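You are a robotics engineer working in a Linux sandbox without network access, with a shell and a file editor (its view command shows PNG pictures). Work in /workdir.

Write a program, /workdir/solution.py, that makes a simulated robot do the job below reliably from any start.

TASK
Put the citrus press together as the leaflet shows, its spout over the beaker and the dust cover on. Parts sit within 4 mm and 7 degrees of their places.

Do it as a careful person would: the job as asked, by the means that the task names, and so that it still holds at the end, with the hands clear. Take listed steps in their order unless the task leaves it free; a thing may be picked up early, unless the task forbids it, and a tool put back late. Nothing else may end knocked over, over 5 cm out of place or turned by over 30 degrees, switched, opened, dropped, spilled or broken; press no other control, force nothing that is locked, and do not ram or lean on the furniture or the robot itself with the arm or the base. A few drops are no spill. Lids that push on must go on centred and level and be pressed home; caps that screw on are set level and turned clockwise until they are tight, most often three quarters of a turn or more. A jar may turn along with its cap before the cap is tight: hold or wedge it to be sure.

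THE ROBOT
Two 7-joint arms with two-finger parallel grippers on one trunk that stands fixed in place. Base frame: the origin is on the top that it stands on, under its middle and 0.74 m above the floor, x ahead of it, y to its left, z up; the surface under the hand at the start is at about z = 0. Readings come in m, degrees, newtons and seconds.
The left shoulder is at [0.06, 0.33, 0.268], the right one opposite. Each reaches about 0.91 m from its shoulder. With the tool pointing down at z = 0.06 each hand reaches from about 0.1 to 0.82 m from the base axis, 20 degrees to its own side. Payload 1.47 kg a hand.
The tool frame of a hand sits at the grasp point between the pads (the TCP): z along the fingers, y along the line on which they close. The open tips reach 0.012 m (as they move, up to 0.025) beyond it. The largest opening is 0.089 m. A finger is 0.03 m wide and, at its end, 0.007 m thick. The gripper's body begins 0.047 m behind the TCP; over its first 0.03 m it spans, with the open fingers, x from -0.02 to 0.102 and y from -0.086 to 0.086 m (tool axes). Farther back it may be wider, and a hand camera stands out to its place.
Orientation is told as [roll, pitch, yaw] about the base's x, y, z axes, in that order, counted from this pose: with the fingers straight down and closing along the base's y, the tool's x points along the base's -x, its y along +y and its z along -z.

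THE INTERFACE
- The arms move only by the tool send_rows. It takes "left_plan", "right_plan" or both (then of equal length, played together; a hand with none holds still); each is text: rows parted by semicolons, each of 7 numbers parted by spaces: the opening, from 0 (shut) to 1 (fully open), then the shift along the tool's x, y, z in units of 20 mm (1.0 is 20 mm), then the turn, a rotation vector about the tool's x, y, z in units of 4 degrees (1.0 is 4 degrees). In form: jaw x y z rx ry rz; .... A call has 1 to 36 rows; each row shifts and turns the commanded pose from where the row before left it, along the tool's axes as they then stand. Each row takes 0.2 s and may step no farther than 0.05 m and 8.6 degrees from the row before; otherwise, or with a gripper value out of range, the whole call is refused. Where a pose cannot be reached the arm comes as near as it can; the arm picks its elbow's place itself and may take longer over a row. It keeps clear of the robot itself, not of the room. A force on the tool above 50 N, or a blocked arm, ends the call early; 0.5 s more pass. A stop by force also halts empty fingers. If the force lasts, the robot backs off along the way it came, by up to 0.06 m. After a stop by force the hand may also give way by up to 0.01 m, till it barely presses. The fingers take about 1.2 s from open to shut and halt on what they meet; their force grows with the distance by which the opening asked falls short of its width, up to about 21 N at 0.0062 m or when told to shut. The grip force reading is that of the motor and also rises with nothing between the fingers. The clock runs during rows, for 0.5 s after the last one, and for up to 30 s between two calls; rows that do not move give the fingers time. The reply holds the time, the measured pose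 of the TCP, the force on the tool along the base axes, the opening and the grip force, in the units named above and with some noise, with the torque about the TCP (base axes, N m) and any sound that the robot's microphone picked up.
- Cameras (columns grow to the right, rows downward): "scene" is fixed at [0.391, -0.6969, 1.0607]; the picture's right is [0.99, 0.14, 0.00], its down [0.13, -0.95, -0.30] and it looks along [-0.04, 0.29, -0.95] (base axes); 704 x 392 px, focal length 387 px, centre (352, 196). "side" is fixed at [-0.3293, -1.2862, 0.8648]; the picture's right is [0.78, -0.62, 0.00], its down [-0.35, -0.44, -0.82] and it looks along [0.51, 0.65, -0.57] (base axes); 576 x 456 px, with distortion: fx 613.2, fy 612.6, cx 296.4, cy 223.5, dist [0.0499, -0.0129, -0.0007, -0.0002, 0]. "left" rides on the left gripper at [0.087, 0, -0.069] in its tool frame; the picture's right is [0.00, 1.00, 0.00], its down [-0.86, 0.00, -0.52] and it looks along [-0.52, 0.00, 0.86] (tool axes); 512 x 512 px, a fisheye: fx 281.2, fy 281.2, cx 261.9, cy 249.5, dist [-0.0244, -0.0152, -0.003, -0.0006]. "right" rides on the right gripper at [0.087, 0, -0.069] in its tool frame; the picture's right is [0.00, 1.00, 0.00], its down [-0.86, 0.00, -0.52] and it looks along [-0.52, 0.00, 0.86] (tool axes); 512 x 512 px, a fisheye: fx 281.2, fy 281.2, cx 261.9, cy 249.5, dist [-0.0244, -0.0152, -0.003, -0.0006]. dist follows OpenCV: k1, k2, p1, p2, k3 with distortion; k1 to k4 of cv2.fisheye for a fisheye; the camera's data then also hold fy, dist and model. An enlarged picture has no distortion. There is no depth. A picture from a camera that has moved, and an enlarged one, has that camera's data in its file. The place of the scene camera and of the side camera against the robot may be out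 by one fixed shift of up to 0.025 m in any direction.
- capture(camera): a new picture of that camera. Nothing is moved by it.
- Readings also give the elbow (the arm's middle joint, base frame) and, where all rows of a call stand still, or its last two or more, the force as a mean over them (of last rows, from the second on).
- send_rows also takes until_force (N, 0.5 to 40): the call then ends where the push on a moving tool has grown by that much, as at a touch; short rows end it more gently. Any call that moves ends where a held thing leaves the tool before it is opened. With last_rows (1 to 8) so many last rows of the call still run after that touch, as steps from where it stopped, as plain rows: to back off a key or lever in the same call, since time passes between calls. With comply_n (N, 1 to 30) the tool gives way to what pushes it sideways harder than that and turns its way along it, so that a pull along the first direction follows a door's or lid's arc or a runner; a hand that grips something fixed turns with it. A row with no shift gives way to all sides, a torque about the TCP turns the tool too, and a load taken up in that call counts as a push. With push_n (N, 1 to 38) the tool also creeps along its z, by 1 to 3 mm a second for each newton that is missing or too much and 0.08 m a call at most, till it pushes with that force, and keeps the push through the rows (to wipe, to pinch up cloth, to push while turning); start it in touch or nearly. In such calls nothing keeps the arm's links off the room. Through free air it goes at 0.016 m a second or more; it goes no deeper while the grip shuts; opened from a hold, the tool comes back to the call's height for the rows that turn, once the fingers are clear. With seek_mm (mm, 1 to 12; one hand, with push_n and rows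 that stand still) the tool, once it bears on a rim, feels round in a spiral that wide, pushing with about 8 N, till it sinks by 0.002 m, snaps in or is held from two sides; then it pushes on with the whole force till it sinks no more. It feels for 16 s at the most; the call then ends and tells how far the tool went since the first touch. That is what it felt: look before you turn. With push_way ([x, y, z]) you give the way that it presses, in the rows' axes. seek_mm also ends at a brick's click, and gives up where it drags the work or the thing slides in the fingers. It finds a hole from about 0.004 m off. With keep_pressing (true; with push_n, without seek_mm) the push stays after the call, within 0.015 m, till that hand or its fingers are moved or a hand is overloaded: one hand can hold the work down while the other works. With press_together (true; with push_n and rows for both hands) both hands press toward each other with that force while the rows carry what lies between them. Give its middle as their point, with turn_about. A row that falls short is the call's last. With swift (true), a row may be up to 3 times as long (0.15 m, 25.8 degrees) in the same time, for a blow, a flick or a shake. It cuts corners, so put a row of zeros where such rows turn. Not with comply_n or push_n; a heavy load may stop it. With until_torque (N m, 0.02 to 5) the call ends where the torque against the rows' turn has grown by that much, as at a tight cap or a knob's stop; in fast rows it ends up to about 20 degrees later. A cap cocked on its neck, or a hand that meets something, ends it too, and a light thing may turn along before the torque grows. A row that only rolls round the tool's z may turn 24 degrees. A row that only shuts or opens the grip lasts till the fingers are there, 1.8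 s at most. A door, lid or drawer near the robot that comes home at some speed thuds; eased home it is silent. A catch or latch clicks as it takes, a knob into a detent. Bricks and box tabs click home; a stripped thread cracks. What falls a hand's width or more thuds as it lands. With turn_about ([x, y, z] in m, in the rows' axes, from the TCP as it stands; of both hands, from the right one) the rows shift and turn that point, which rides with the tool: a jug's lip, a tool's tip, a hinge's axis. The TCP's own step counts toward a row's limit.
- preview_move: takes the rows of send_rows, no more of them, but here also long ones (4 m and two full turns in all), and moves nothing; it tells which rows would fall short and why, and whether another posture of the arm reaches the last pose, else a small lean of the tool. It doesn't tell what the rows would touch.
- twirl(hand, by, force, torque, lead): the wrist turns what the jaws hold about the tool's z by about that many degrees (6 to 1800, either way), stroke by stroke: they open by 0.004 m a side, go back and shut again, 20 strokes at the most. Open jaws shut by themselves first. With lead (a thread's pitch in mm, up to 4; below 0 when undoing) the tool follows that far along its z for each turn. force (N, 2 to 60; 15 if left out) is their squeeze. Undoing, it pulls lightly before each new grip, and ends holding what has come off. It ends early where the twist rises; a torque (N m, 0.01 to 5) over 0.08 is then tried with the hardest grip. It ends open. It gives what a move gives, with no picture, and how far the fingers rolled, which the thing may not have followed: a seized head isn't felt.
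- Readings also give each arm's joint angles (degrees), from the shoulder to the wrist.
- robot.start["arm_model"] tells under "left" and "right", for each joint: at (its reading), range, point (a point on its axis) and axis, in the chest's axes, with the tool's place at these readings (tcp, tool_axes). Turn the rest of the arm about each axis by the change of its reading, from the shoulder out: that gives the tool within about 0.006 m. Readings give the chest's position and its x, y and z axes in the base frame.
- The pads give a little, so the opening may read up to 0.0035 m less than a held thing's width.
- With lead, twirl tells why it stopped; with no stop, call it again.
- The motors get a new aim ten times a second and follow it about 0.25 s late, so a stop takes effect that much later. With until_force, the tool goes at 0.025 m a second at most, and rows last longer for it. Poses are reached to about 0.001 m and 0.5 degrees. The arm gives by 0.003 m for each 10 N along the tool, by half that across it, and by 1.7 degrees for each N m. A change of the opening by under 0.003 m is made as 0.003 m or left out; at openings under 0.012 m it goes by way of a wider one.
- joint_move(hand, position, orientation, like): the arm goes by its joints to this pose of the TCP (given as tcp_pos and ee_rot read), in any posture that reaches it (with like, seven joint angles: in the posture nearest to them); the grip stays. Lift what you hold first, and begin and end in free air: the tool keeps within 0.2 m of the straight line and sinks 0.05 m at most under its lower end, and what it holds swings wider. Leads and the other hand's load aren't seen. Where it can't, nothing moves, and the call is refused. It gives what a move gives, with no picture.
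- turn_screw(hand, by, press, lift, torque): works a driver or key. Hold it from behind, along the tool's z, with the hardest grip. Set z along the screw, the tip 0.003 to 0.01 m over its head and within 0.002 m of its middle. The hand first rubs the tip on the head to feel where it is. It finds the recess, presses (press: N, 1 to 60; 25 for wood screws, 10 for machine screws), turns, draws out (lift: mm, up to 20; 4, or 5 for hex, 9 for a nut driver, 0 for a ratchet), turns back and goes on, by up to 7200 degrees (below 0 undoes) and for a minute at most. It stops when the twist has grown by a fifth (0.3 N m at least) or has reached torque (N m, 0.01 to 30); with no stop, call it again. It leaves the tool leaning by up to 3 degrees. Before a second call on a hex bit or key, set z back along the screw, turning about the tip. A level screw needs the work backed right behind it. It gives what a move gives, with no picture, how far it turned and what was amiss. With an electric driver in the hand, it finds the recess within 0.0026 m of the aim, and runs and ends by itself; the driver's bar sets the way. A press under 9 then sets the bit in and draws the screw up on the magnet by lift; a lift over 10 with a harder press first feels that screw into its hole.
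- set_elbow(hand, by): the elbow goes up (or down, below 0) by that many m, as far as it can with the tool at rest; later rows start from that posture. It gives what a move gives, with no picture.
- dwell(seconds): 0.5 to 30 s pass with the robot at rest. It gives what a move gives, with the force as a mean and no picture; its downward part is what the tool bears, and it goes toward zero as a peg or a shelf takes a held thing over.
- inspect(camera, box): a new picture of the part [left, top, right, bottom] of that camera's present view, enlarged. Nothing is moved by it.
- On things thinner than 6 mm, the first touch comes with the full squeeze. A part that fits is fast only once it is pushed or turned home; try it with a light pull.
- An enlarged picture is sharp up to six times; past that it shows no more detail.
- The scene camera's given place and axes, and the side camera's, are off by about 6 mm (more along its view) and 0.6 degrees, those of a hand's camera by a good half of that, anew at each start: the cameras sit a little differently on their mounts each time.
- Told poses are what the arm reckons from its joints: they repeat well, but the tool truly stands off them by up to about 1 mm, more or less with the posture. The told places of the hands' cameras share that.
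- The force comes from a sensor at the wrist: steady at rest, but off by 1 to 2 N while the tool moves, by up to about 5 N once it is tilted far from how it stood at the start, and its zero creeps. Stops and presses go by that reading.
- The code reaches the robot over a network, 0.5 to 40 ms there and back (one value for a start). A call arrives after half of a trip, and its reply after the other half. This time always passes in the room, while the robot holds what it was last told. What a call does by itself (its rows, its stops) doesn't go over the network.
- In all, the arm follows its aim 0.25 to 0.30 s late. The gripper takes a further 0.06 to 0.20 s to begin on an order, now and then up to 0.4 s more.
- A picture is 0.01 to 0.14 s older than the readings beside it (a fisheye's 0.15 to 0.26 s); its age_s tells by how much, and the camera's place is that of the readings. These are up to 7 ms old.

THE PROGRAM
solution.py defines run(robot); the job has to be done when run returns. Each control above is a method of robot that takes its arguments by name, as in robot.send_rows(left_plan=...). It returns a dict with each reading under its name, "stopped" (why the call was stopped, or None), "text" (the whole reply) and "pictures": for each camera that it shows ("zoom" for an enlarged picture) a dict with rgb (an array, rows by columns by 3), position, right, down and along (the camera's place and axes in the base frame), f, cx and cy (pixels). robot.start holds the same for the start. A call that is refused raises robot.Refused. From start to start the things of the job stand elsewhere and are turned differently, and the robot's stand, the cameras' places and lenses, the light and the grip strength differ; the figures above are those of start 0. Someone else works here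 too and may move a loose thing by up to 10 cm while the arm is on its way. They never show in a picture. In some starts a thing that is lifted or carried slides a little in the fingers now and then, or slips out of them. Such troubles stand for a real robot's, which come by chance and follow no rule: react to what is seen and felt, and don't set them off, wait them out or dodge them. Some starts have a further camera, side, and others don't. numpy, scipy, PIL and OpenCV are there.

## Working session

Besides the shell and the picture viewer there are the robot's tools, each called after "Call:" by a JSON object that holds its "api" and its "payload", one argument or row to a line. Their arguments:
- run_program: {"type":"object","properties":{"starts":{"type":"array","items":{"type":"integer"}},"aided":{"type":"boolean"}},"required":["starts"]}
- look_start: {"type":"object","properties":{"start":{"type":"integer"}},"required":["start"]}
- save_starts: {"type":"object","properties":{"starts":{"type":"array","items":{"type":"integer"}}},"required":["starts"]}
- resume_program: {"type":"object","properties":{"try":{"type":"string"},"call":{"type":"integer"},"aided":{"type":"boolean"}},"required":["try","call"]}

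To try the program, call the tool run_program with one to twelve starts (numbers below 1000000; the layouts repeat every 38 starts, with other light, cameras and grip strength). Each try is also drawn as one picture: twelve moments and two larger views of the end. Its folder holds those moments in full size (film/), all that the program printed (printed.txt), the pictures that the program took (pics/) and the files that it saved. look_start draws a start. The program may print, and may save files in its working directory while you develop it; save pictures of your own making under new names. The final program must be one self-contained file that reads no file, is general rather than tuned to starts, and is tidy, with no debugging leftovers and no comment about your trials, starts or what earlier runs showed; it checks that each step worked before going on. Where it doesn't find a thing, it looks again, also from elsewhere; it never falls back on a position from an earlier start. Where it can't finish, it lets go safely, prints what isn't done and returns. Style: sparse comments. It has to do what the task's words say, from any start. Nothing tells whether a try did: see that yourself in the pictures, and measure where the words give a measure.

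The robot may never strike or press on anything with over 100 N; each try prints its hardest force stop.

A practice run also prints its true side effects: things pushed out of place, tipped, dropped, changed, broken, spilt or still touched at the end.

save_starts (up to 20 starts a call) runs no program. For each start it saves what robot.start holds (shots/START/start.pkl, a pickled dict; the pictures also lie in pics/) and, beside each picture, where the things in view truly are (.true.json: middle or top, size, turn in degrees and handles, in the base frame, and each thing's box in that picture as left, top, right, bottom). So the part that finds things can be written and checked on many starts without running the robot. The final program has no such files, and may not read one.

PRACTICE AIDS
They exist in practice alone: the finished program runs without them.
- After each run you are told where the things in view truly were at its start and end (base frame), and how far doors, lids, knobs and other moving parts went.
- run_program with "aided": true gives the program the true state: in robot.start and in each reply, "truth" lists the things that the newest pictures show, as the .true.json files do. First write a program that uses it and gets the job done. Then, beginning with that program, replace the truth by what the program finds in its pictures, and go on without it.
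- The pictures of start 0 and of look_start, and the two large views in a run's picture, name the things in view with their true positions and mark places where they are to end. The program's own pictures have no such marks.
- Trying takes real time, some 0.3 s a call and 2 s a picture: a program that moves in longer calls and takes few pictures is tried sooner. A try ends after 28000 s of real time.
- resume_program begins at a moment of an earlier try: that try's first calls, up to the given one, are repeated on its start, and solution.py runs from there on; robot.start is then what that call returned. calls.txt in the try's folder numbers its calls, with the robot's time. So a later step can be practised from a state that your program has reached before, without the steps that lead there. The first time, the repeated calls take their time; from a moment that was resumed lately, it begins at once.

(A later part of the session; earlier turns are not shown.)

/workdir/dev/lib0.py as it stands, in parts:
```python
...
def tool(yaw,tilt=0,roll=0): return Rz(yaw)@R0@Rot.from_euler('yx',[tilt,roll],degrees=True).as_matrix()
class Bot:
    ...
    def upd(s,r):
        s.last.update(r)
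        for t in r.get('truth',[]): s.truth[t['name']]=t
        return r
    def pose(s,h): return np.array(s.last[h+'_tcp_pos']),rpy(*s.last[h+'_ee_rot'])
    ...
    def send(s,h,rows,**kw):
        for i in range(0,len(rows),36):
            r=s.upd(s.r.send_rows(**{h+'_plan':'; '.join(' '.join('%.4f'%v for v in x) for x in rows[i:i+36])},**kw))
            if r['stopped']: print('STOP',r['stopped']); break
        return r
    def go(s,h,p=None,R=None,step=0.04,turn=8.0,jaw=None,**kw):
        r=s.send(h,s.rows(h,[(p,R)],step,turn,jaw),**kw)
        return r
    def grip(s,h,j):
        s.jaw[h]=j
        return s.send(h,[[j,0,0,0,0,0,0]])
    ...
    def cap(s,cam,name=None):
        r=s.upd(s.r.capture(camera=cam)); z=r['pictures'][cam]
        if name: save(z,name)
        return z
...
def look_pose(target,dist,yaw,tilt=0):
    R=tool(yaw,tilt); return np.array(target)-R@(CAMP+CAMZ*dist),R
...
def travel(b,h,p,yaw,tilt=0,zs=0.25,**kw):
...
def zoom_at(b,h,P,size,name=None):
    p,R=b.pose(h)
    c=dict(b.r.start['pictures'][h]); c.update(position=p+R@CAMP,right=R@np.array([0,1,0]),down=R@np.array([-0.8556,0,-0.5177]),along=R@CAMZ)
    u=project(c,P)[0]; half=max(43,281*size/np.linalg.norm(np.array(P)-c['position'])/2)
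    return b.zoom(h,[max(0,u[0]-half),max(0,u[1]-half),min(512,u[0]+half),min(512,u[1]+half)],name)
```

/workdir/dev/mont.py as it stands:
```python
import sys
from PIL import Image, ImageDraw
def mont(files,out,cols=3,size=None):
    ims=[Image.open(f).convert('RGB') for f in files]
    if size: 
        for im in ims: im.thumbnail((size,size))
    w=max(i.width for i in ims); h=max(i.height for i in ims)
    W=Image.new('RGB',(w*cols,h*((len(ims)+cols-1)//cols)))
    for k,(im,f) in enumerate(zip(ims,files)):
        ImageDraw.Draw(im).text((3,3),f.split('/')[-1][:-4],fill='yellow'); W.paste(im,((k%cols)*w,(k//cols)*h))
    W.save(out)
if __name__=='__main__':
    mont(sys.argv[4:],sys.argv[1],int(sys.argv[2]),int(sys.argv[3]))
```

View /workdir/tmp/m.png

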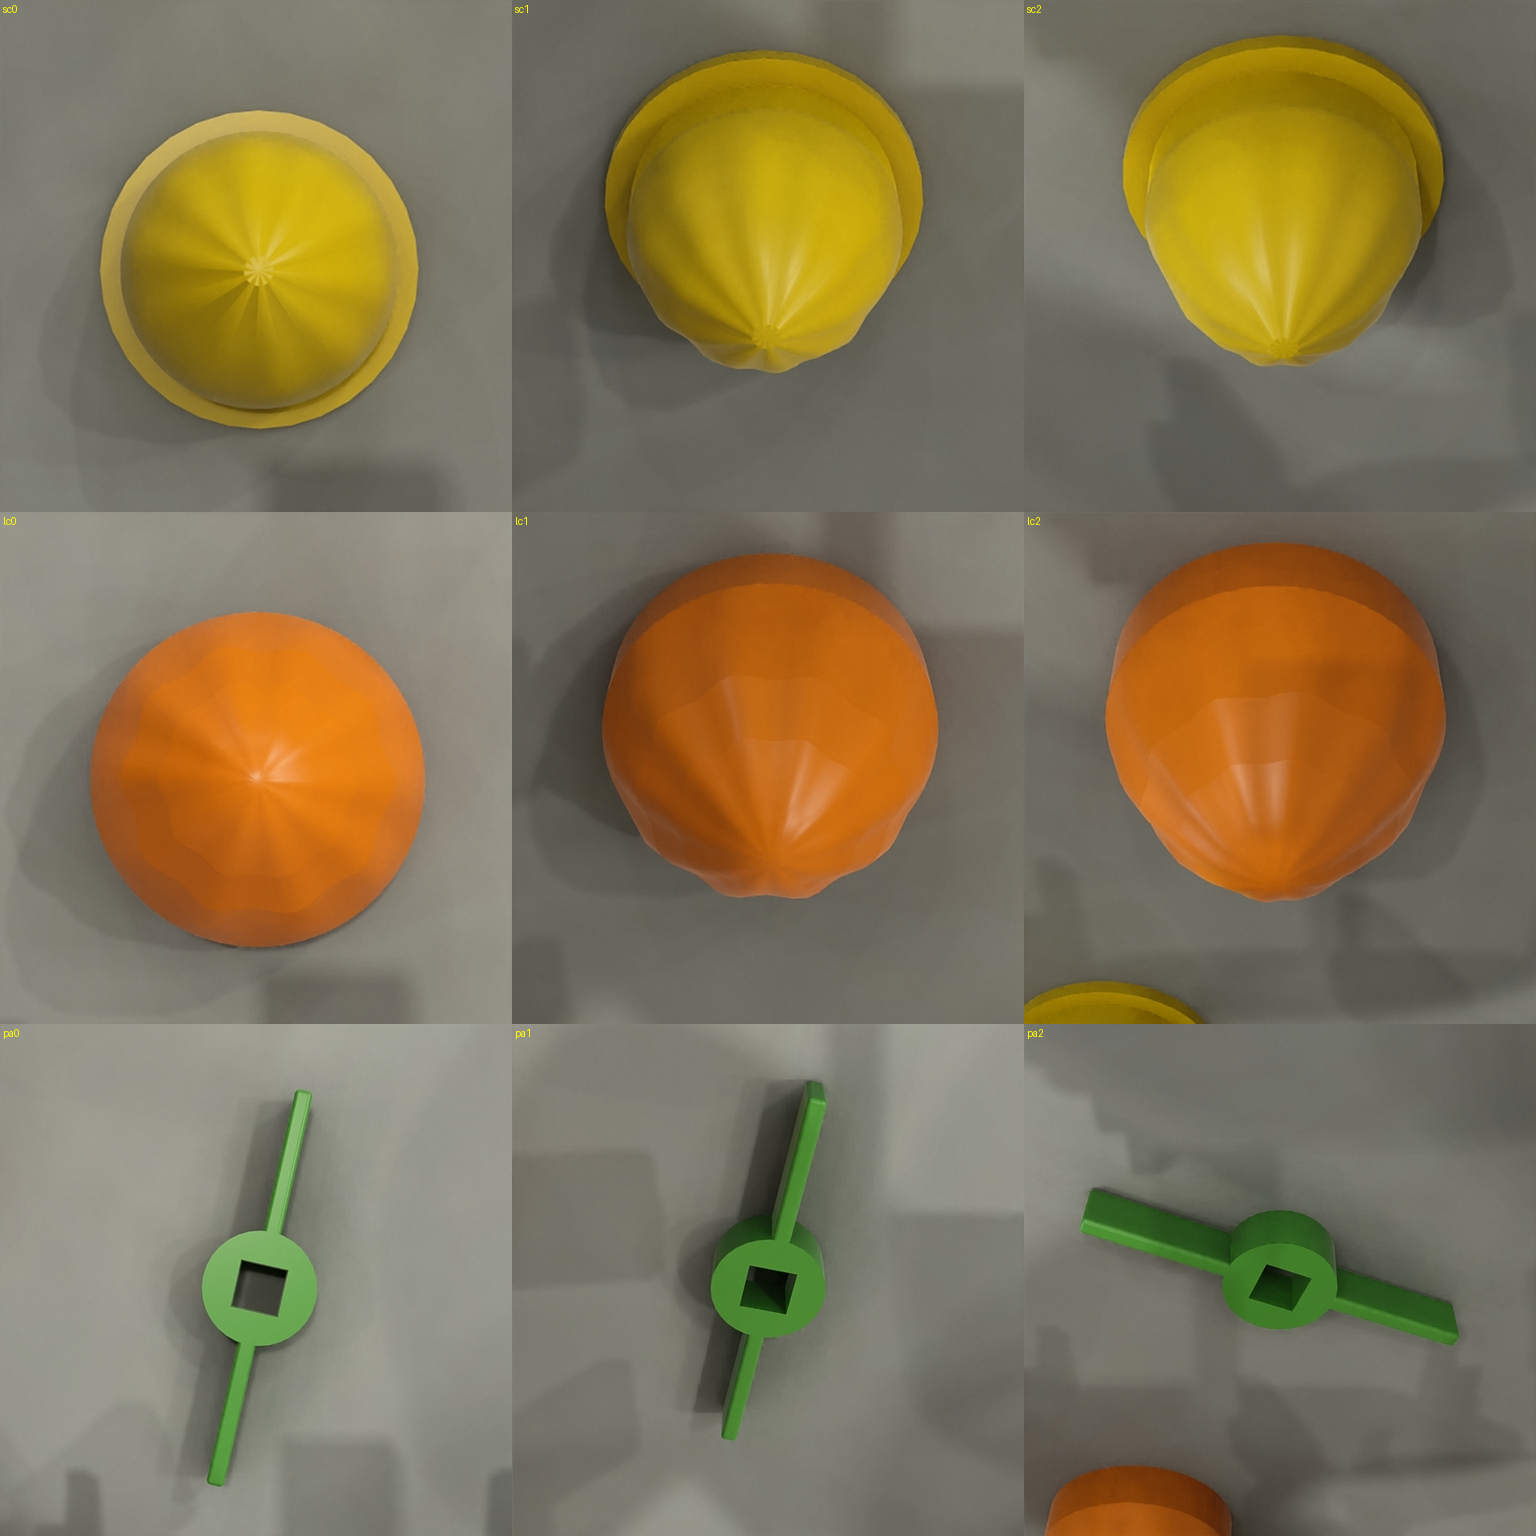

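View /workdir/tmp/m2.png

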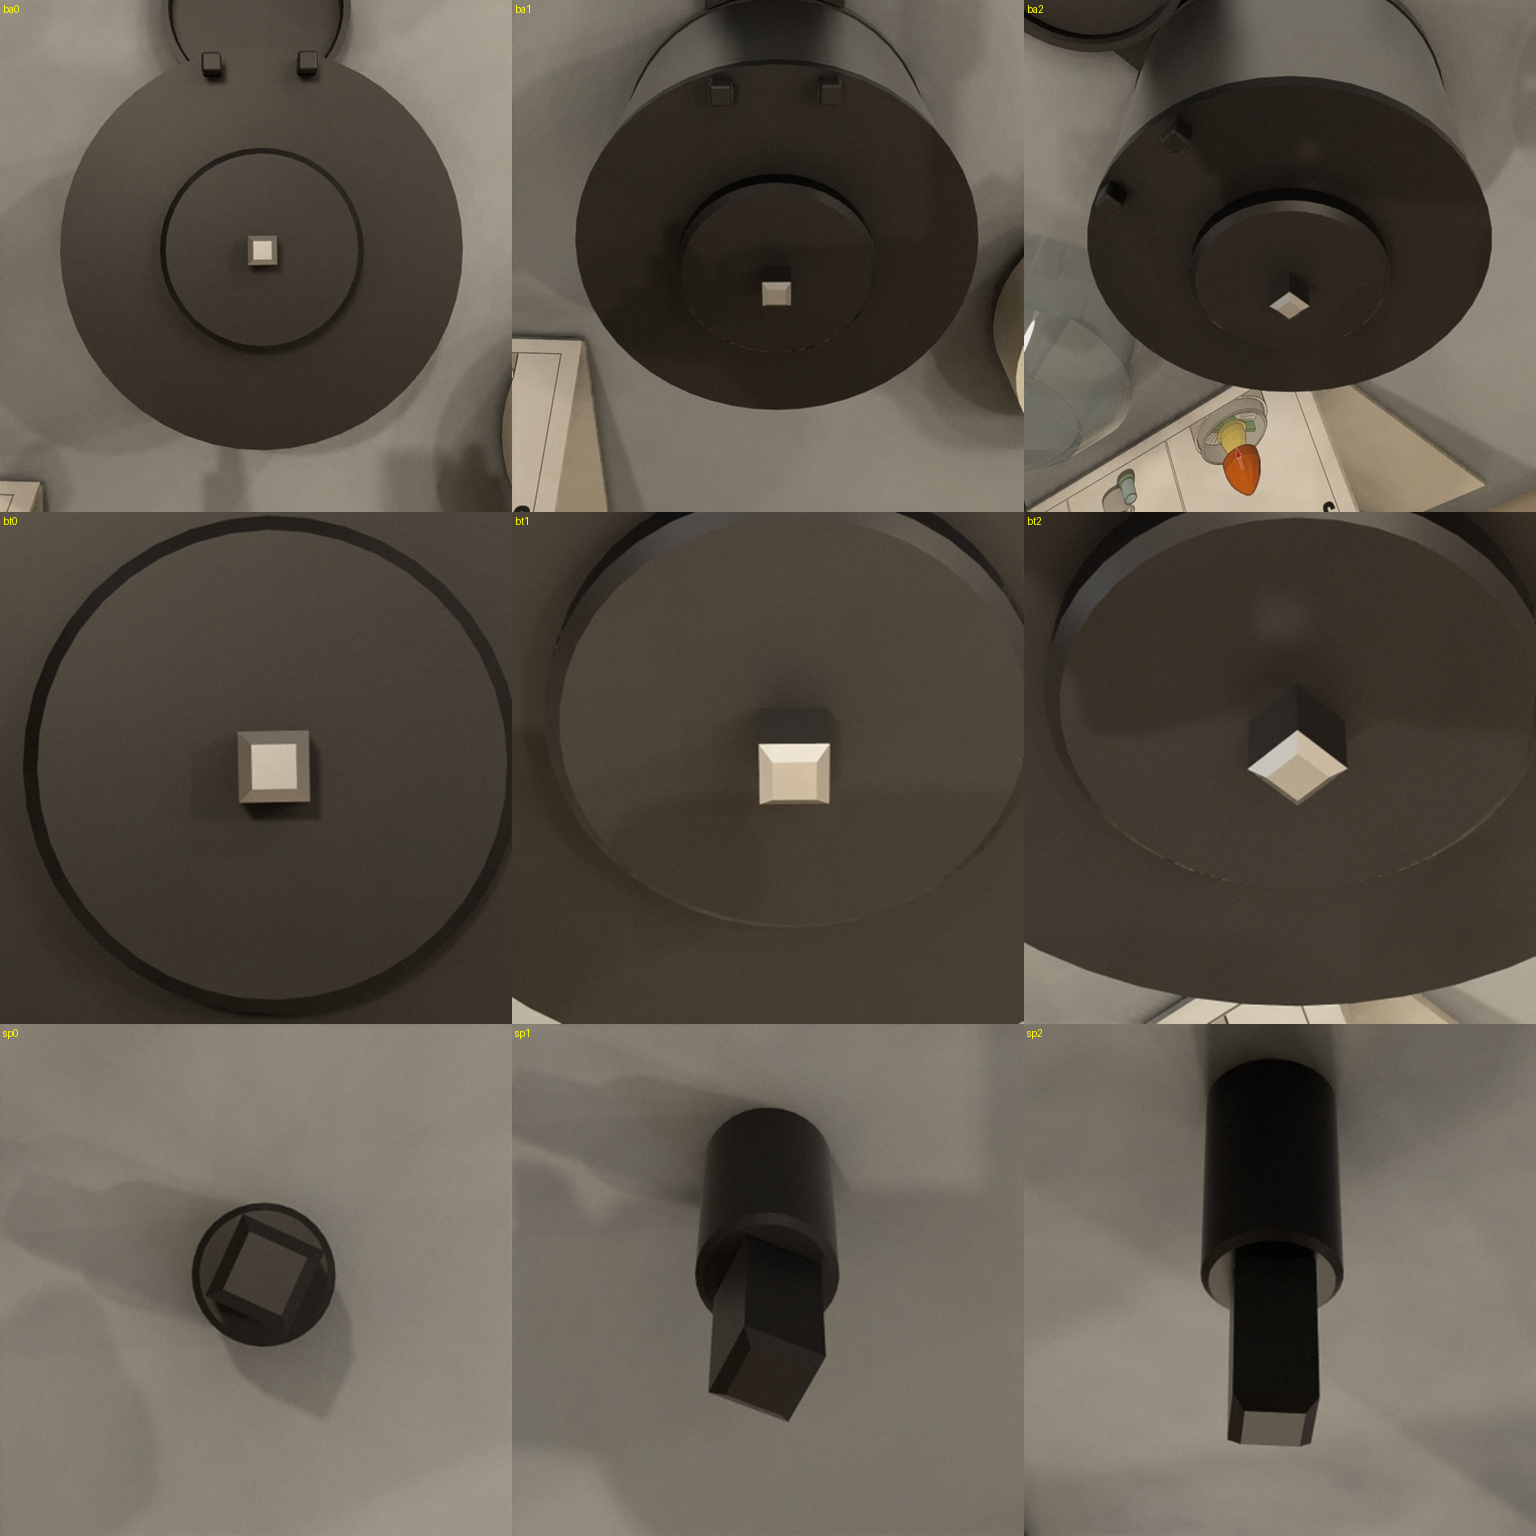

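View /workdir/tmp/m3.png

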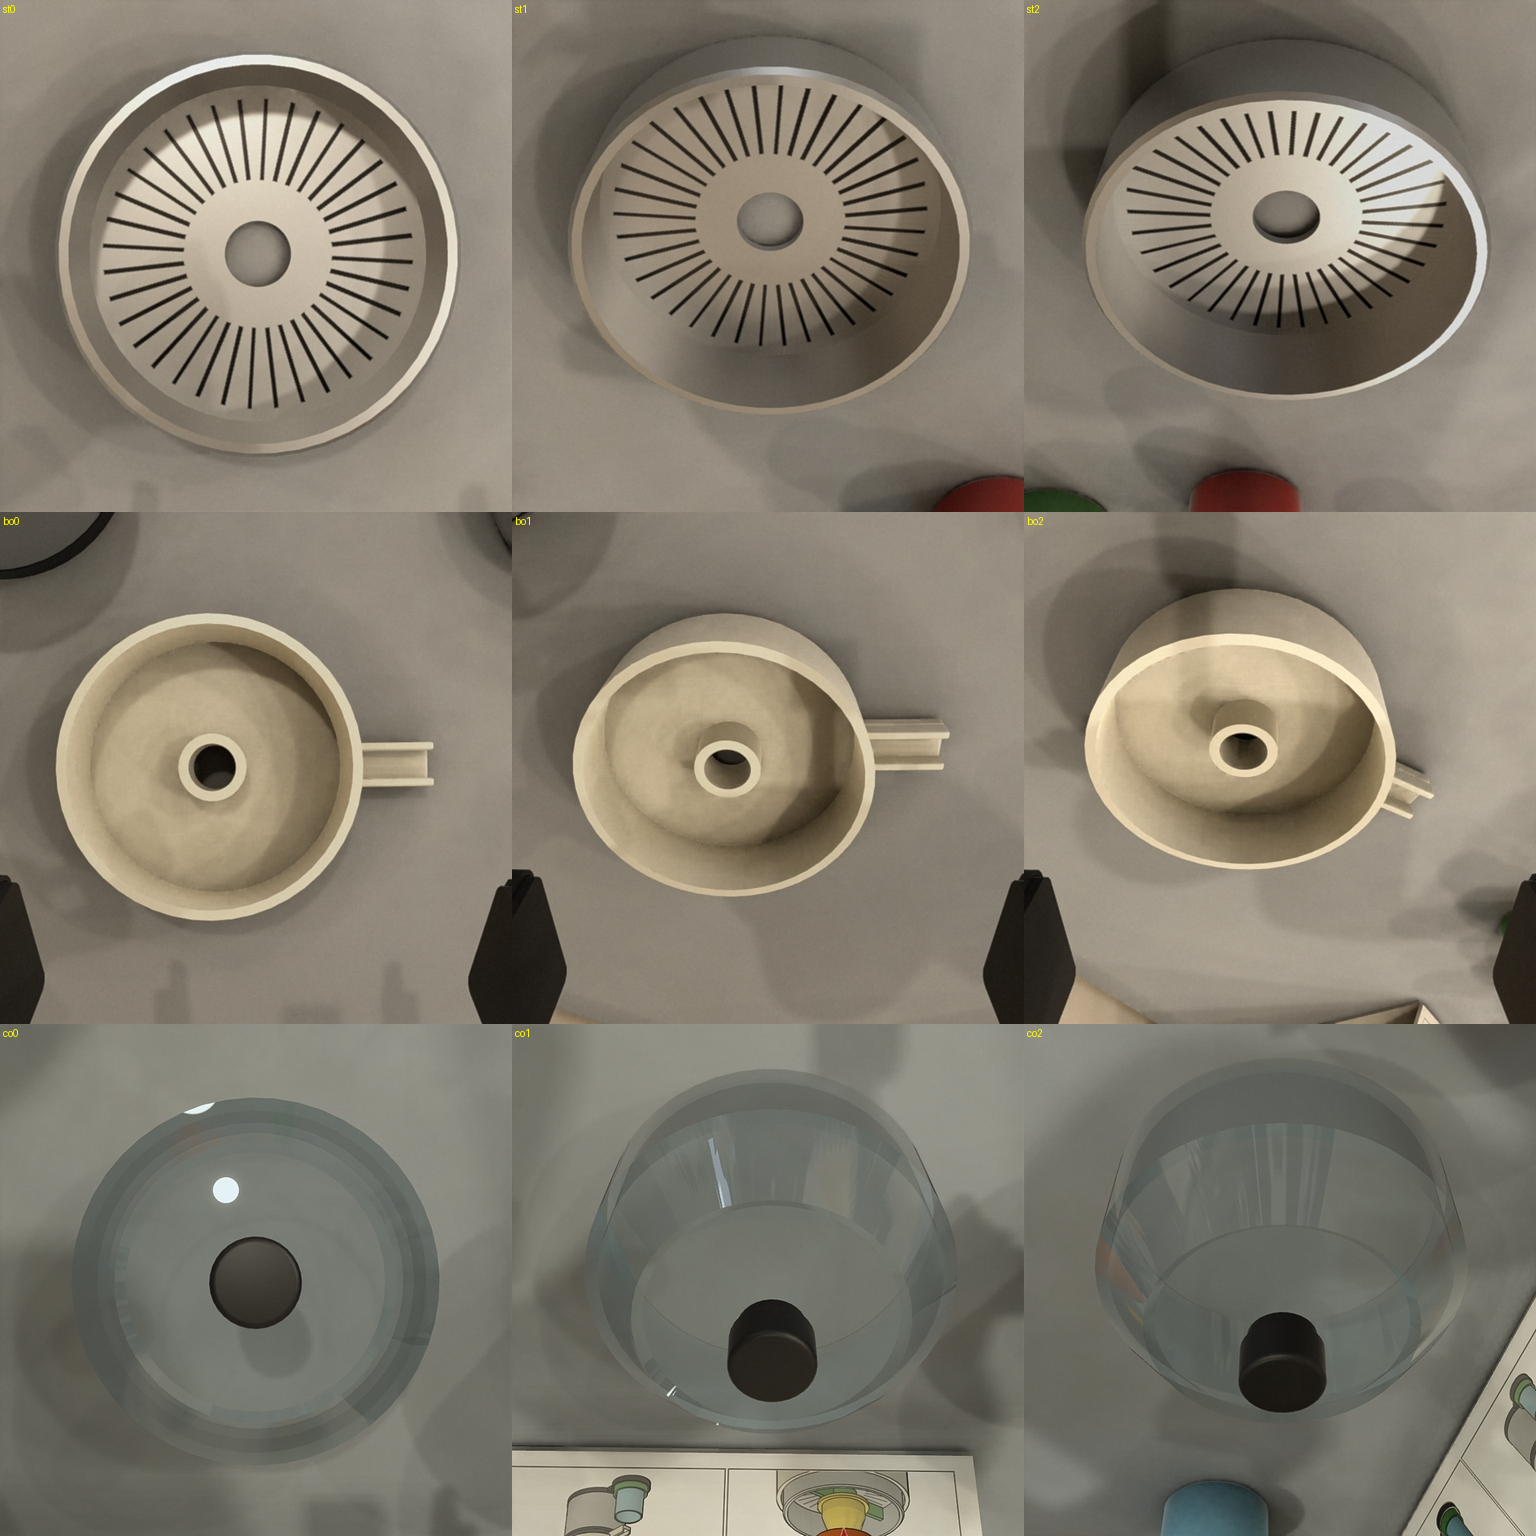

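View /workdir/tmp/m4.png

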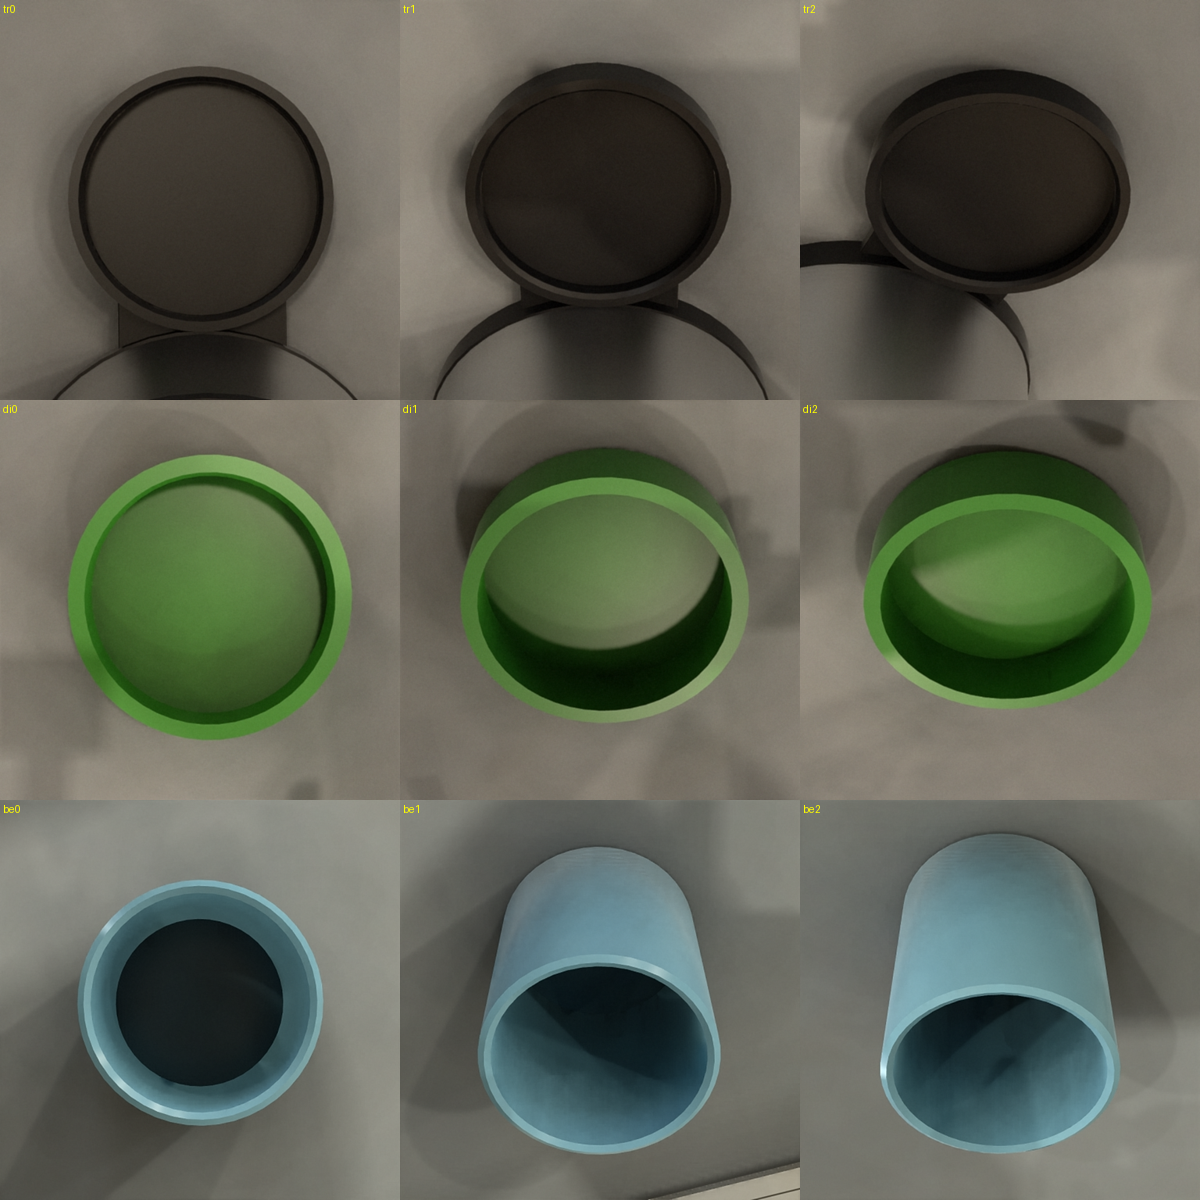

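```bash
cd /workdir; cat > dev/e3.py <<'EOF'
def run(robot):
    b=Bot(robot); T=b.truth
    travel(b,'right',[0.3,-0.25,0.3],-10)
    travel(b,'left',[0.28,0.15,0.25],90)
    p,R=look_pose([0.28,0.15,0.29],0.33,90,-59)
    travel(b,'right',p,90,-59,zs=0.3)
    for k,j in enumerate((1,0.7,0.4,0.2,0)):
        r=b.grip('left',j); r=b.send('left',[[j,0,0,0,0,0,0]]*3); print(j,r['left_gripper_width'],r['left_grip_force'],r['left_tcp_pos'],r['t'])
        zoom_at(b,'right',[0.28,0.15,0.29],0.2,'g%d'%k)
        b.cap('left','own%d'%k)
    b.grip('left',1)
    travel(b,'left',[0.28,0.15,0.25],0)
    zoom_at(b,'right',[0.25,0.15,0.31],0.24,'g5')
    def show(n,tag,z,j,yaw,off=(0,0),size=0.08,depth=0.02):
        c=np.array([T[n]['centre'][0]+off[0],T[n]['centre'][1]+off[1],z])
        b.jaw['left']=j
        travel(b,'left',c+[0,0,0.08],yaw,zs=0.2)
        b.go('left',c,step=0.02)
        r=b.grip('left',0); print(n,r['left_gripper_width'],r['left_grip_force'],r['left_ft_force'])
        b.go('left',c+[0,0,0.1],step=0.02); r=b.upd(robot.dwell(seconds=1)); print(r['left_gripper_width'],r['left_ft_force'],r['left_wrist_torque'],T[n])
        b.cap('left',tag+'_own')
        travel(b,'left',[0.28,0.15,0.27],-90)
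        r=b.go('left',[0.28,0.1,0.27],tool(-90,-80))
        q,Q=b.pose('left')
        zoom_at(b,'right',q+Q[:,2]*depth,size,tag+'_u0')
        r=b.go('left',[0.28,0.1,0.27],tool(-90,-45))
        q,Q=b.pose('left')
        zoom_at(b,'right',q+Q[:,2]*depth,size,tag+'_u1')
        b.go('left',[0.28,0.15,0.27],tool(-90))
        travel(b,'left',c+[0,0,0.02],yaw,zs=0.2)
        b.go('left',c,step=0.01); b.grip('left',j); b.go('left',c+[0,0,0.12])
        print(T[n])
    show('drive spindle','sp',0.05,0.5,6,size=0.06,depth=0.04)
    show('spouted juice bowl','bo',0.04,0.5,40,size=0.17,depth=0.03)
    show('large reamer cone','lc',0.022,0.9,-30)
    show('small reamer cone','sc',0.024,0.8,-30)
    show('dust cover','co',0.088,0.6,0,size=0.16,depth=0.06)
EOF
cat dev/lib0.py dev/e3.py > solution.py
```

```text
(no output)
```

Call:
{"api": "run_program", "payload": {
  "starts": [18],
  "aided": true
}}

```text
start 18: the program ran to its end; ended at 211 s after 113 calls; force stops 4, the hardest at 63 N; side effects: none; picture: runs/005_start18/film.png
truly, at the start (base frame, m): citrus press base middle [0.4, 0.093, 0.057], turned -92.0 degrees; drip dish middle [0.308, 0.22, 0.01], turned -92.0 degrees; juice beaker middle [0.205, 0.015, 0.033], turned 43.0 degrees; drive spindle middle [0.202, 0.356, 0.027], turned 51.0 degrees; spouted juice bowl middle [0.488, 0.327, 0.023], turned -4.0 degrees; pulp strainer middle [0.312, 0.335, 0.015], turned -88.0 degrees; pulp paddle middle [0.451, -0.261, 0.006], turned 67.0 degrees; small reamer cone middle [0.237, 0.132, 0.019], turned 31.0 degrees; large reamer cone middle [0.309, -0.21, 0.024], turned -94.0 degrees; dust cover middle [0.404, -0.064, 0.043], turned -89.0 degrees; leaflet middle [0.619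, -0.108, 0.133], turned -90.0 degrees
truly, at the end (base frame, m): citrus press base middle [0.4, 0.093, 0.057], turned -92.0 degrees; drip dish middle [0.308, 0.22, 0.01], turned -92.0 degrees; juice beaker middle [0.202, 0.016, 0.033], turned 42.0 degrees; drive spindle middle [0.202, 0.356, 0.027], turned 51.0 degrees; spouted juice bowl middle [0.491, 0.33, 0.023], turned 1.0 degrees; pulp strainer middle [0.312, 0.335, 0.015], turned -88.0 degrees; pulp paddle middle [0.451, -0.261, 0.006], turned 67.0 degrees; small reamer cone middle [0.235, 0.199, 0.015], turned -5.0 degrees; large reamer cone middle [0.309, -0.21, 0.024], turned -94.0 degrees; dust cover middle [0.291, -0.002, 0.043], turned 32.0 degrees; leaflet middle [0.619, -0.108, 0.133], turned -90.0 degrees
truly, parts that move: brown mailer left inner wall turns from 90 (shut) to 0 (open) degrees: 0 at the start, 0 to 0 on the way, 0 at the end
wrist_torque: [0.08, -0.11, -0.62]
left_gripper_width: 0.0256
left_grip_force: 27.5
left_joint angles: [-10.3, -28.4, 60.7, 125.5, 16.2, 70.9, -13.9]
left_elbow: [-0.0471, 0.264, 0.5379]
right_tcp_pos: [0.2933, -0.0572, 0.3345]
right_ee_rot: [-1.2, -58.9, 100.6]
right_ft_force: [-0.8, 0.1, 0.5]
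right_wrist_torque: [0.08, 0.08, 0.55]
right_gripper_width: 0.0892
right_grip_force: 0.1
right_joint angles: [-0.7, -40.5, 13.1, 149.4, 68.7, 82.4, 71.1]
right_elbow: [-0.091, -0.3161, 0.524]
left joints allow a turn about the tool's z of: [180.0, -140.0]
chest position: [0.0001, -0.0, 0.2679]
chest axes: [[1.0, 0.0, 0.0], [0.0, 1.0, 0.0], [0.0, 0.0, 1.0]]
stops so far: 2, the hardest at 55 N
stopped in row 24 (left hand): the arm was blocked (hand on the other arm); the commanded pose is now the measured one
STOP stopped in row 7 (left hand): the force on the tool passed its limit at 55 N (the readings are from after the stop) (hand on the other arm); the commanded pose is now the measured one
STOP stopped in row 7 (left hand): the force on the tool passed its limit at 52 N (the readings are from after the stop) (hand on the other arm); the commanded pose is now the measured one
STOP stopped in row 7 (left hand): the force on the tool passed its limit at 63 N (the readings are from after the stop) (hand on the other arm); the commanded pose is now the measured one
short 0.1903224894751012 t: 208.4
left_tcp_pos: [0.2906, -0.0062, 0.2495]
left_ee_rot: [-1.9, 7.0, 111.6]
left_ft_force: [-23.3, 32.4, 2.5]
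left_wrist_torque: [-3.16, -2.68, 1.06]
left_gripper_width: 0.0256
left_grip_force: 27.9
left_joint angles: [0.0, -28.7, 48.6, 132.5, 25.1, 62.1, -33.0]
left_elbow: [-0.0502, 0.2912, 0.542]
left hand out of reach, approached as far as the arm can: row 10 (row 10: the arm would meet the other arm; short by 0.005 m and 4.0 degrees)
right_tcp_pos: [0.293, -0.0448, 0.3532]
right_ee_rot: [-5.2, -59.3, 134.0]
right_ft_force: [22.7, -33.2, -3.5]
right_wrist_torque: [-0.32, 0.25, -1.9]
right_gripper_width: 0.0868
right_grip_force: 0.1
right_joint angles: [4.1, -16.9, 11.1, 127.7, 55.9, 98.6, 56.1]
right_elbow: [0.0239, -0.3219, 0.5631]
left joints allow a turn about the tool's z of: [150.0, -30.0]
chest position: [0.0001, -0.0001, 0.2679]
chest axes: [[1.0, 0.0, 0.0], [0.0, 1.0, 0.0], [0.0, 0.0, 1.0]]
stops so far: 5, the hardest at 63 N
{'name': 'dust cover', 'centre': [0.291, -0.002, 0.043], 'size': [0.123, 0.123, 0.086], 'yaw': 32.0, 'tilt': 0, 'foot_top_z': [0.0, 0.086]}
```

```bash
cd /workdir; d=runs/005_start18; grep -v -E '^(left_|right_|chest|left joints|stops so)' $d/printed.txt | cut -c1-330; python3 dev/mont.py tmp/m.png 3 0 $d/g?.png;  python3 dev/mont.py tmp/m2.png 4 420 $d/*_u?.png $d/*_own.png $d/own4.png
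```

```text
1 0.0888 0.1 [0.2801, 0.1498, 0.2498] 18.4
0.7 0.062 0.0 [0.2801, 0.1498, 0.2498] 21.4
0.4 0.036 0.0 [0.2801, 0.1498, 0.2498] 24.4
0.2 0.018 0.1 [0.2801, 0.1498, 0.2498] 27.3
0 0.0 22.6 [0.2801, 0.1497, 0.2498] 30.1
short 0.07652352579435946 t: 46.7
left hand out of reach, approached as far as the arm can: row 11 (row 11: the arm would meet the robot's body; short by 0.002 m and 3.0 degrees)
drive spindle 0.0 22.4 [0.0, -0.5, 0.1]
0.0 [-0.1, -0.3, 0.2] [0.06, -0.01, 0.0] {'name': 'drive spindle', 'centre': [0.202, 0.356, 0.027], 'size': [0.018, 0.018, 0.053], 'yaw': 51.0, 'tilt': 0, 'foot_top_z': [0.0, 0.053]}
short 0.1527064504204063 t: 65.4
left hand out of reach, approached as far as the arm can: row 12 (row 12: the arm would meet the robot's body; short by 0.012 m and 6.0 degrees)
{'name': 'drive spindle', 'centre': [0.202, 0.356, 0.027], 'size': [0.018, 0.018, 0.053], 'yaw': 51.0, 'tilt': 0, 'foot_top_z': [0.0, 0.053]}
STOP stopped in row 1 (left hand): the held thing left the tool; the commanded pose is now the measured one
spouted juice bowl 0.0232 21.7 [0.4, -0.1, 1.4]
0.0 [0.0, -0.3, -0.2] [0.03, 0.0, 0.0] {'name': 'spouted juice bowl', 'centre': [0.493, 0.322, 0.023], 'size': [0.124, 0.162, 0.045], 'yaw': 1.0, 'tilt': 0, 'foot_top_z': [0.0, 0.045]}
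{'name': 'spouted juice bowl', 'centre': [0.491, 0.33, 0.023], 'size': [0.124, 0.162, 0.045], 'yaw': 1.0, 'tilt': 0, 'foot_top_z': [0.0, 0.045]}
short 0.17019970622771358 t: 118.0
left hand out of reach, approached as far as the arm can: row 14 (row 14: the arm would meet the other arm; short by 0.019 m and 2.0 degrees)
large reamer cone 0.0 23.0 [11.9, 13.1, -4.0]
0.0 [12.0, 13.1, -4.0] [-1.71, 1.54, -0.06] {'name': 'large reamer cone', 'centre': [0.309, -0.21, 0.024], 'size': [0.057, 0.057, 0.048], 'yaw': -94.0, 'tilt': 0, 'foot_top_z': [0.0, 0.048]}
STOP stopped in row 26 (left hand): the force on the tool passed its limit at 55 N (the readings are from after the stop) (hand on the other arm); the commanded pose is now the measured one
short 0.12416915881167916 t: 128.9
stopped in row 26 (left hand): the force on the tool passed its limit at 55 N (the readings are from after the stop) (hand on the other arm); the commanded pose is now the measured one
short 0.231674966278189 t: 144.7
left hand out of reach, approached as far as the arm can: row 1 (row 1: the arm would meet the other arm; short by 0.008 m and 6.0 degrees)
{'name': 'large reamer cone', 'centre': [0.309, -0.21, 0.024], 'size': [0.057, 0.057, 0.048], 'yaw': -94.0, 'tilt': 0, 'foot_top_z': [0.0, 0.048]}
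short 0.2388986605236622 t: 149.6
left hand out of reach, approached as far as the arm can: row 1 (row 1: the arm would meet the other arm; short by 0.0 m and 4.0 degrees)
small reamer cone 0.0372 27.3 [-0.2, 0.0, 0.1]
0.0372 [-0.5, -0.3, -0.3] [0.05, -0.08, -0.01] {'name': 'small reamer cone', 'centre': [0.236, 0.127, 0.107], 'size': [0.048, 0.048, 0.038], 'yaw': 31.0, 'tilt': 0, 'foot_top_z': [0.088, 0.126]}
STOP stopped in row 8 (left hand): the held thing left the tool; the commanded pose is now the measured one
short 0.045217032189209444 t: 160.1
heard: thud
stopped in row 8 (left hand): the held thing left the tool; the commanded pose is now the measured one
{'name': 'small reamer cone', 'centre': [0.235, 0.199, 0.015], 'size': [0.048, 0.048, 0.038], 'yaw': -5.0, 'tilt': 114, 'foot_top_z': [-0.023, 0.053]}
dust cover 0.026 27.7 [0.1, 0.6, 7.2]
0.0256 [-0.1, -0.3, -1.1] [0.04, -0.02, -0.01] {'name': 'dust cover', 'centre': [0.405, -0.064, 0.136], 'size': [0.123, 0.123, 0.086], 'yaw': -89.0, 'tilt': 0, 'foot_top_z': [0.093, 0.179]}
STOP stopped in row 24 (left hand): the arm was blocked (hand on the other arm); the commanded pose is now the measured one
short 0.1493030810130856 t: 200.0
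stopped in row 24 (left hand): the arm was blocked (hand on the other arm); the commanded pose is now the measured one
STOP stopped in row 7 (left hand): the force on the tool passed its limit at 55 N (the readings are from after the stop) (hand on the other arm); the commanded pose is now the measured one
STOP stopped in row 7 (left hand): the force on the tool passed its limit at 52 N (the readings are from after the stop) (hand on the other arm); the commanded pose is now the measured one
STOP stopped in row 7 (left hand): the force on the tool passed its limit at 63 N (the readings are from after the stop) (hand on the other arm); the commanded pose is now the measured one
short 0.1903224894751012 t: 208.4
left hand out of reach, approached as far as the arm can: row 10 (row 10: the arm would meet the other arm; short by 0.005 m and 4.0 degrees)
{'name': 'dust cover', 'centre': [0.291, -0.002, 0.043], 'size': [0.123, 0.123, 0.086], 'yaw': 32.0, 'tilt': 0, 'foot_top_z': [0.0, 0.086]}
```

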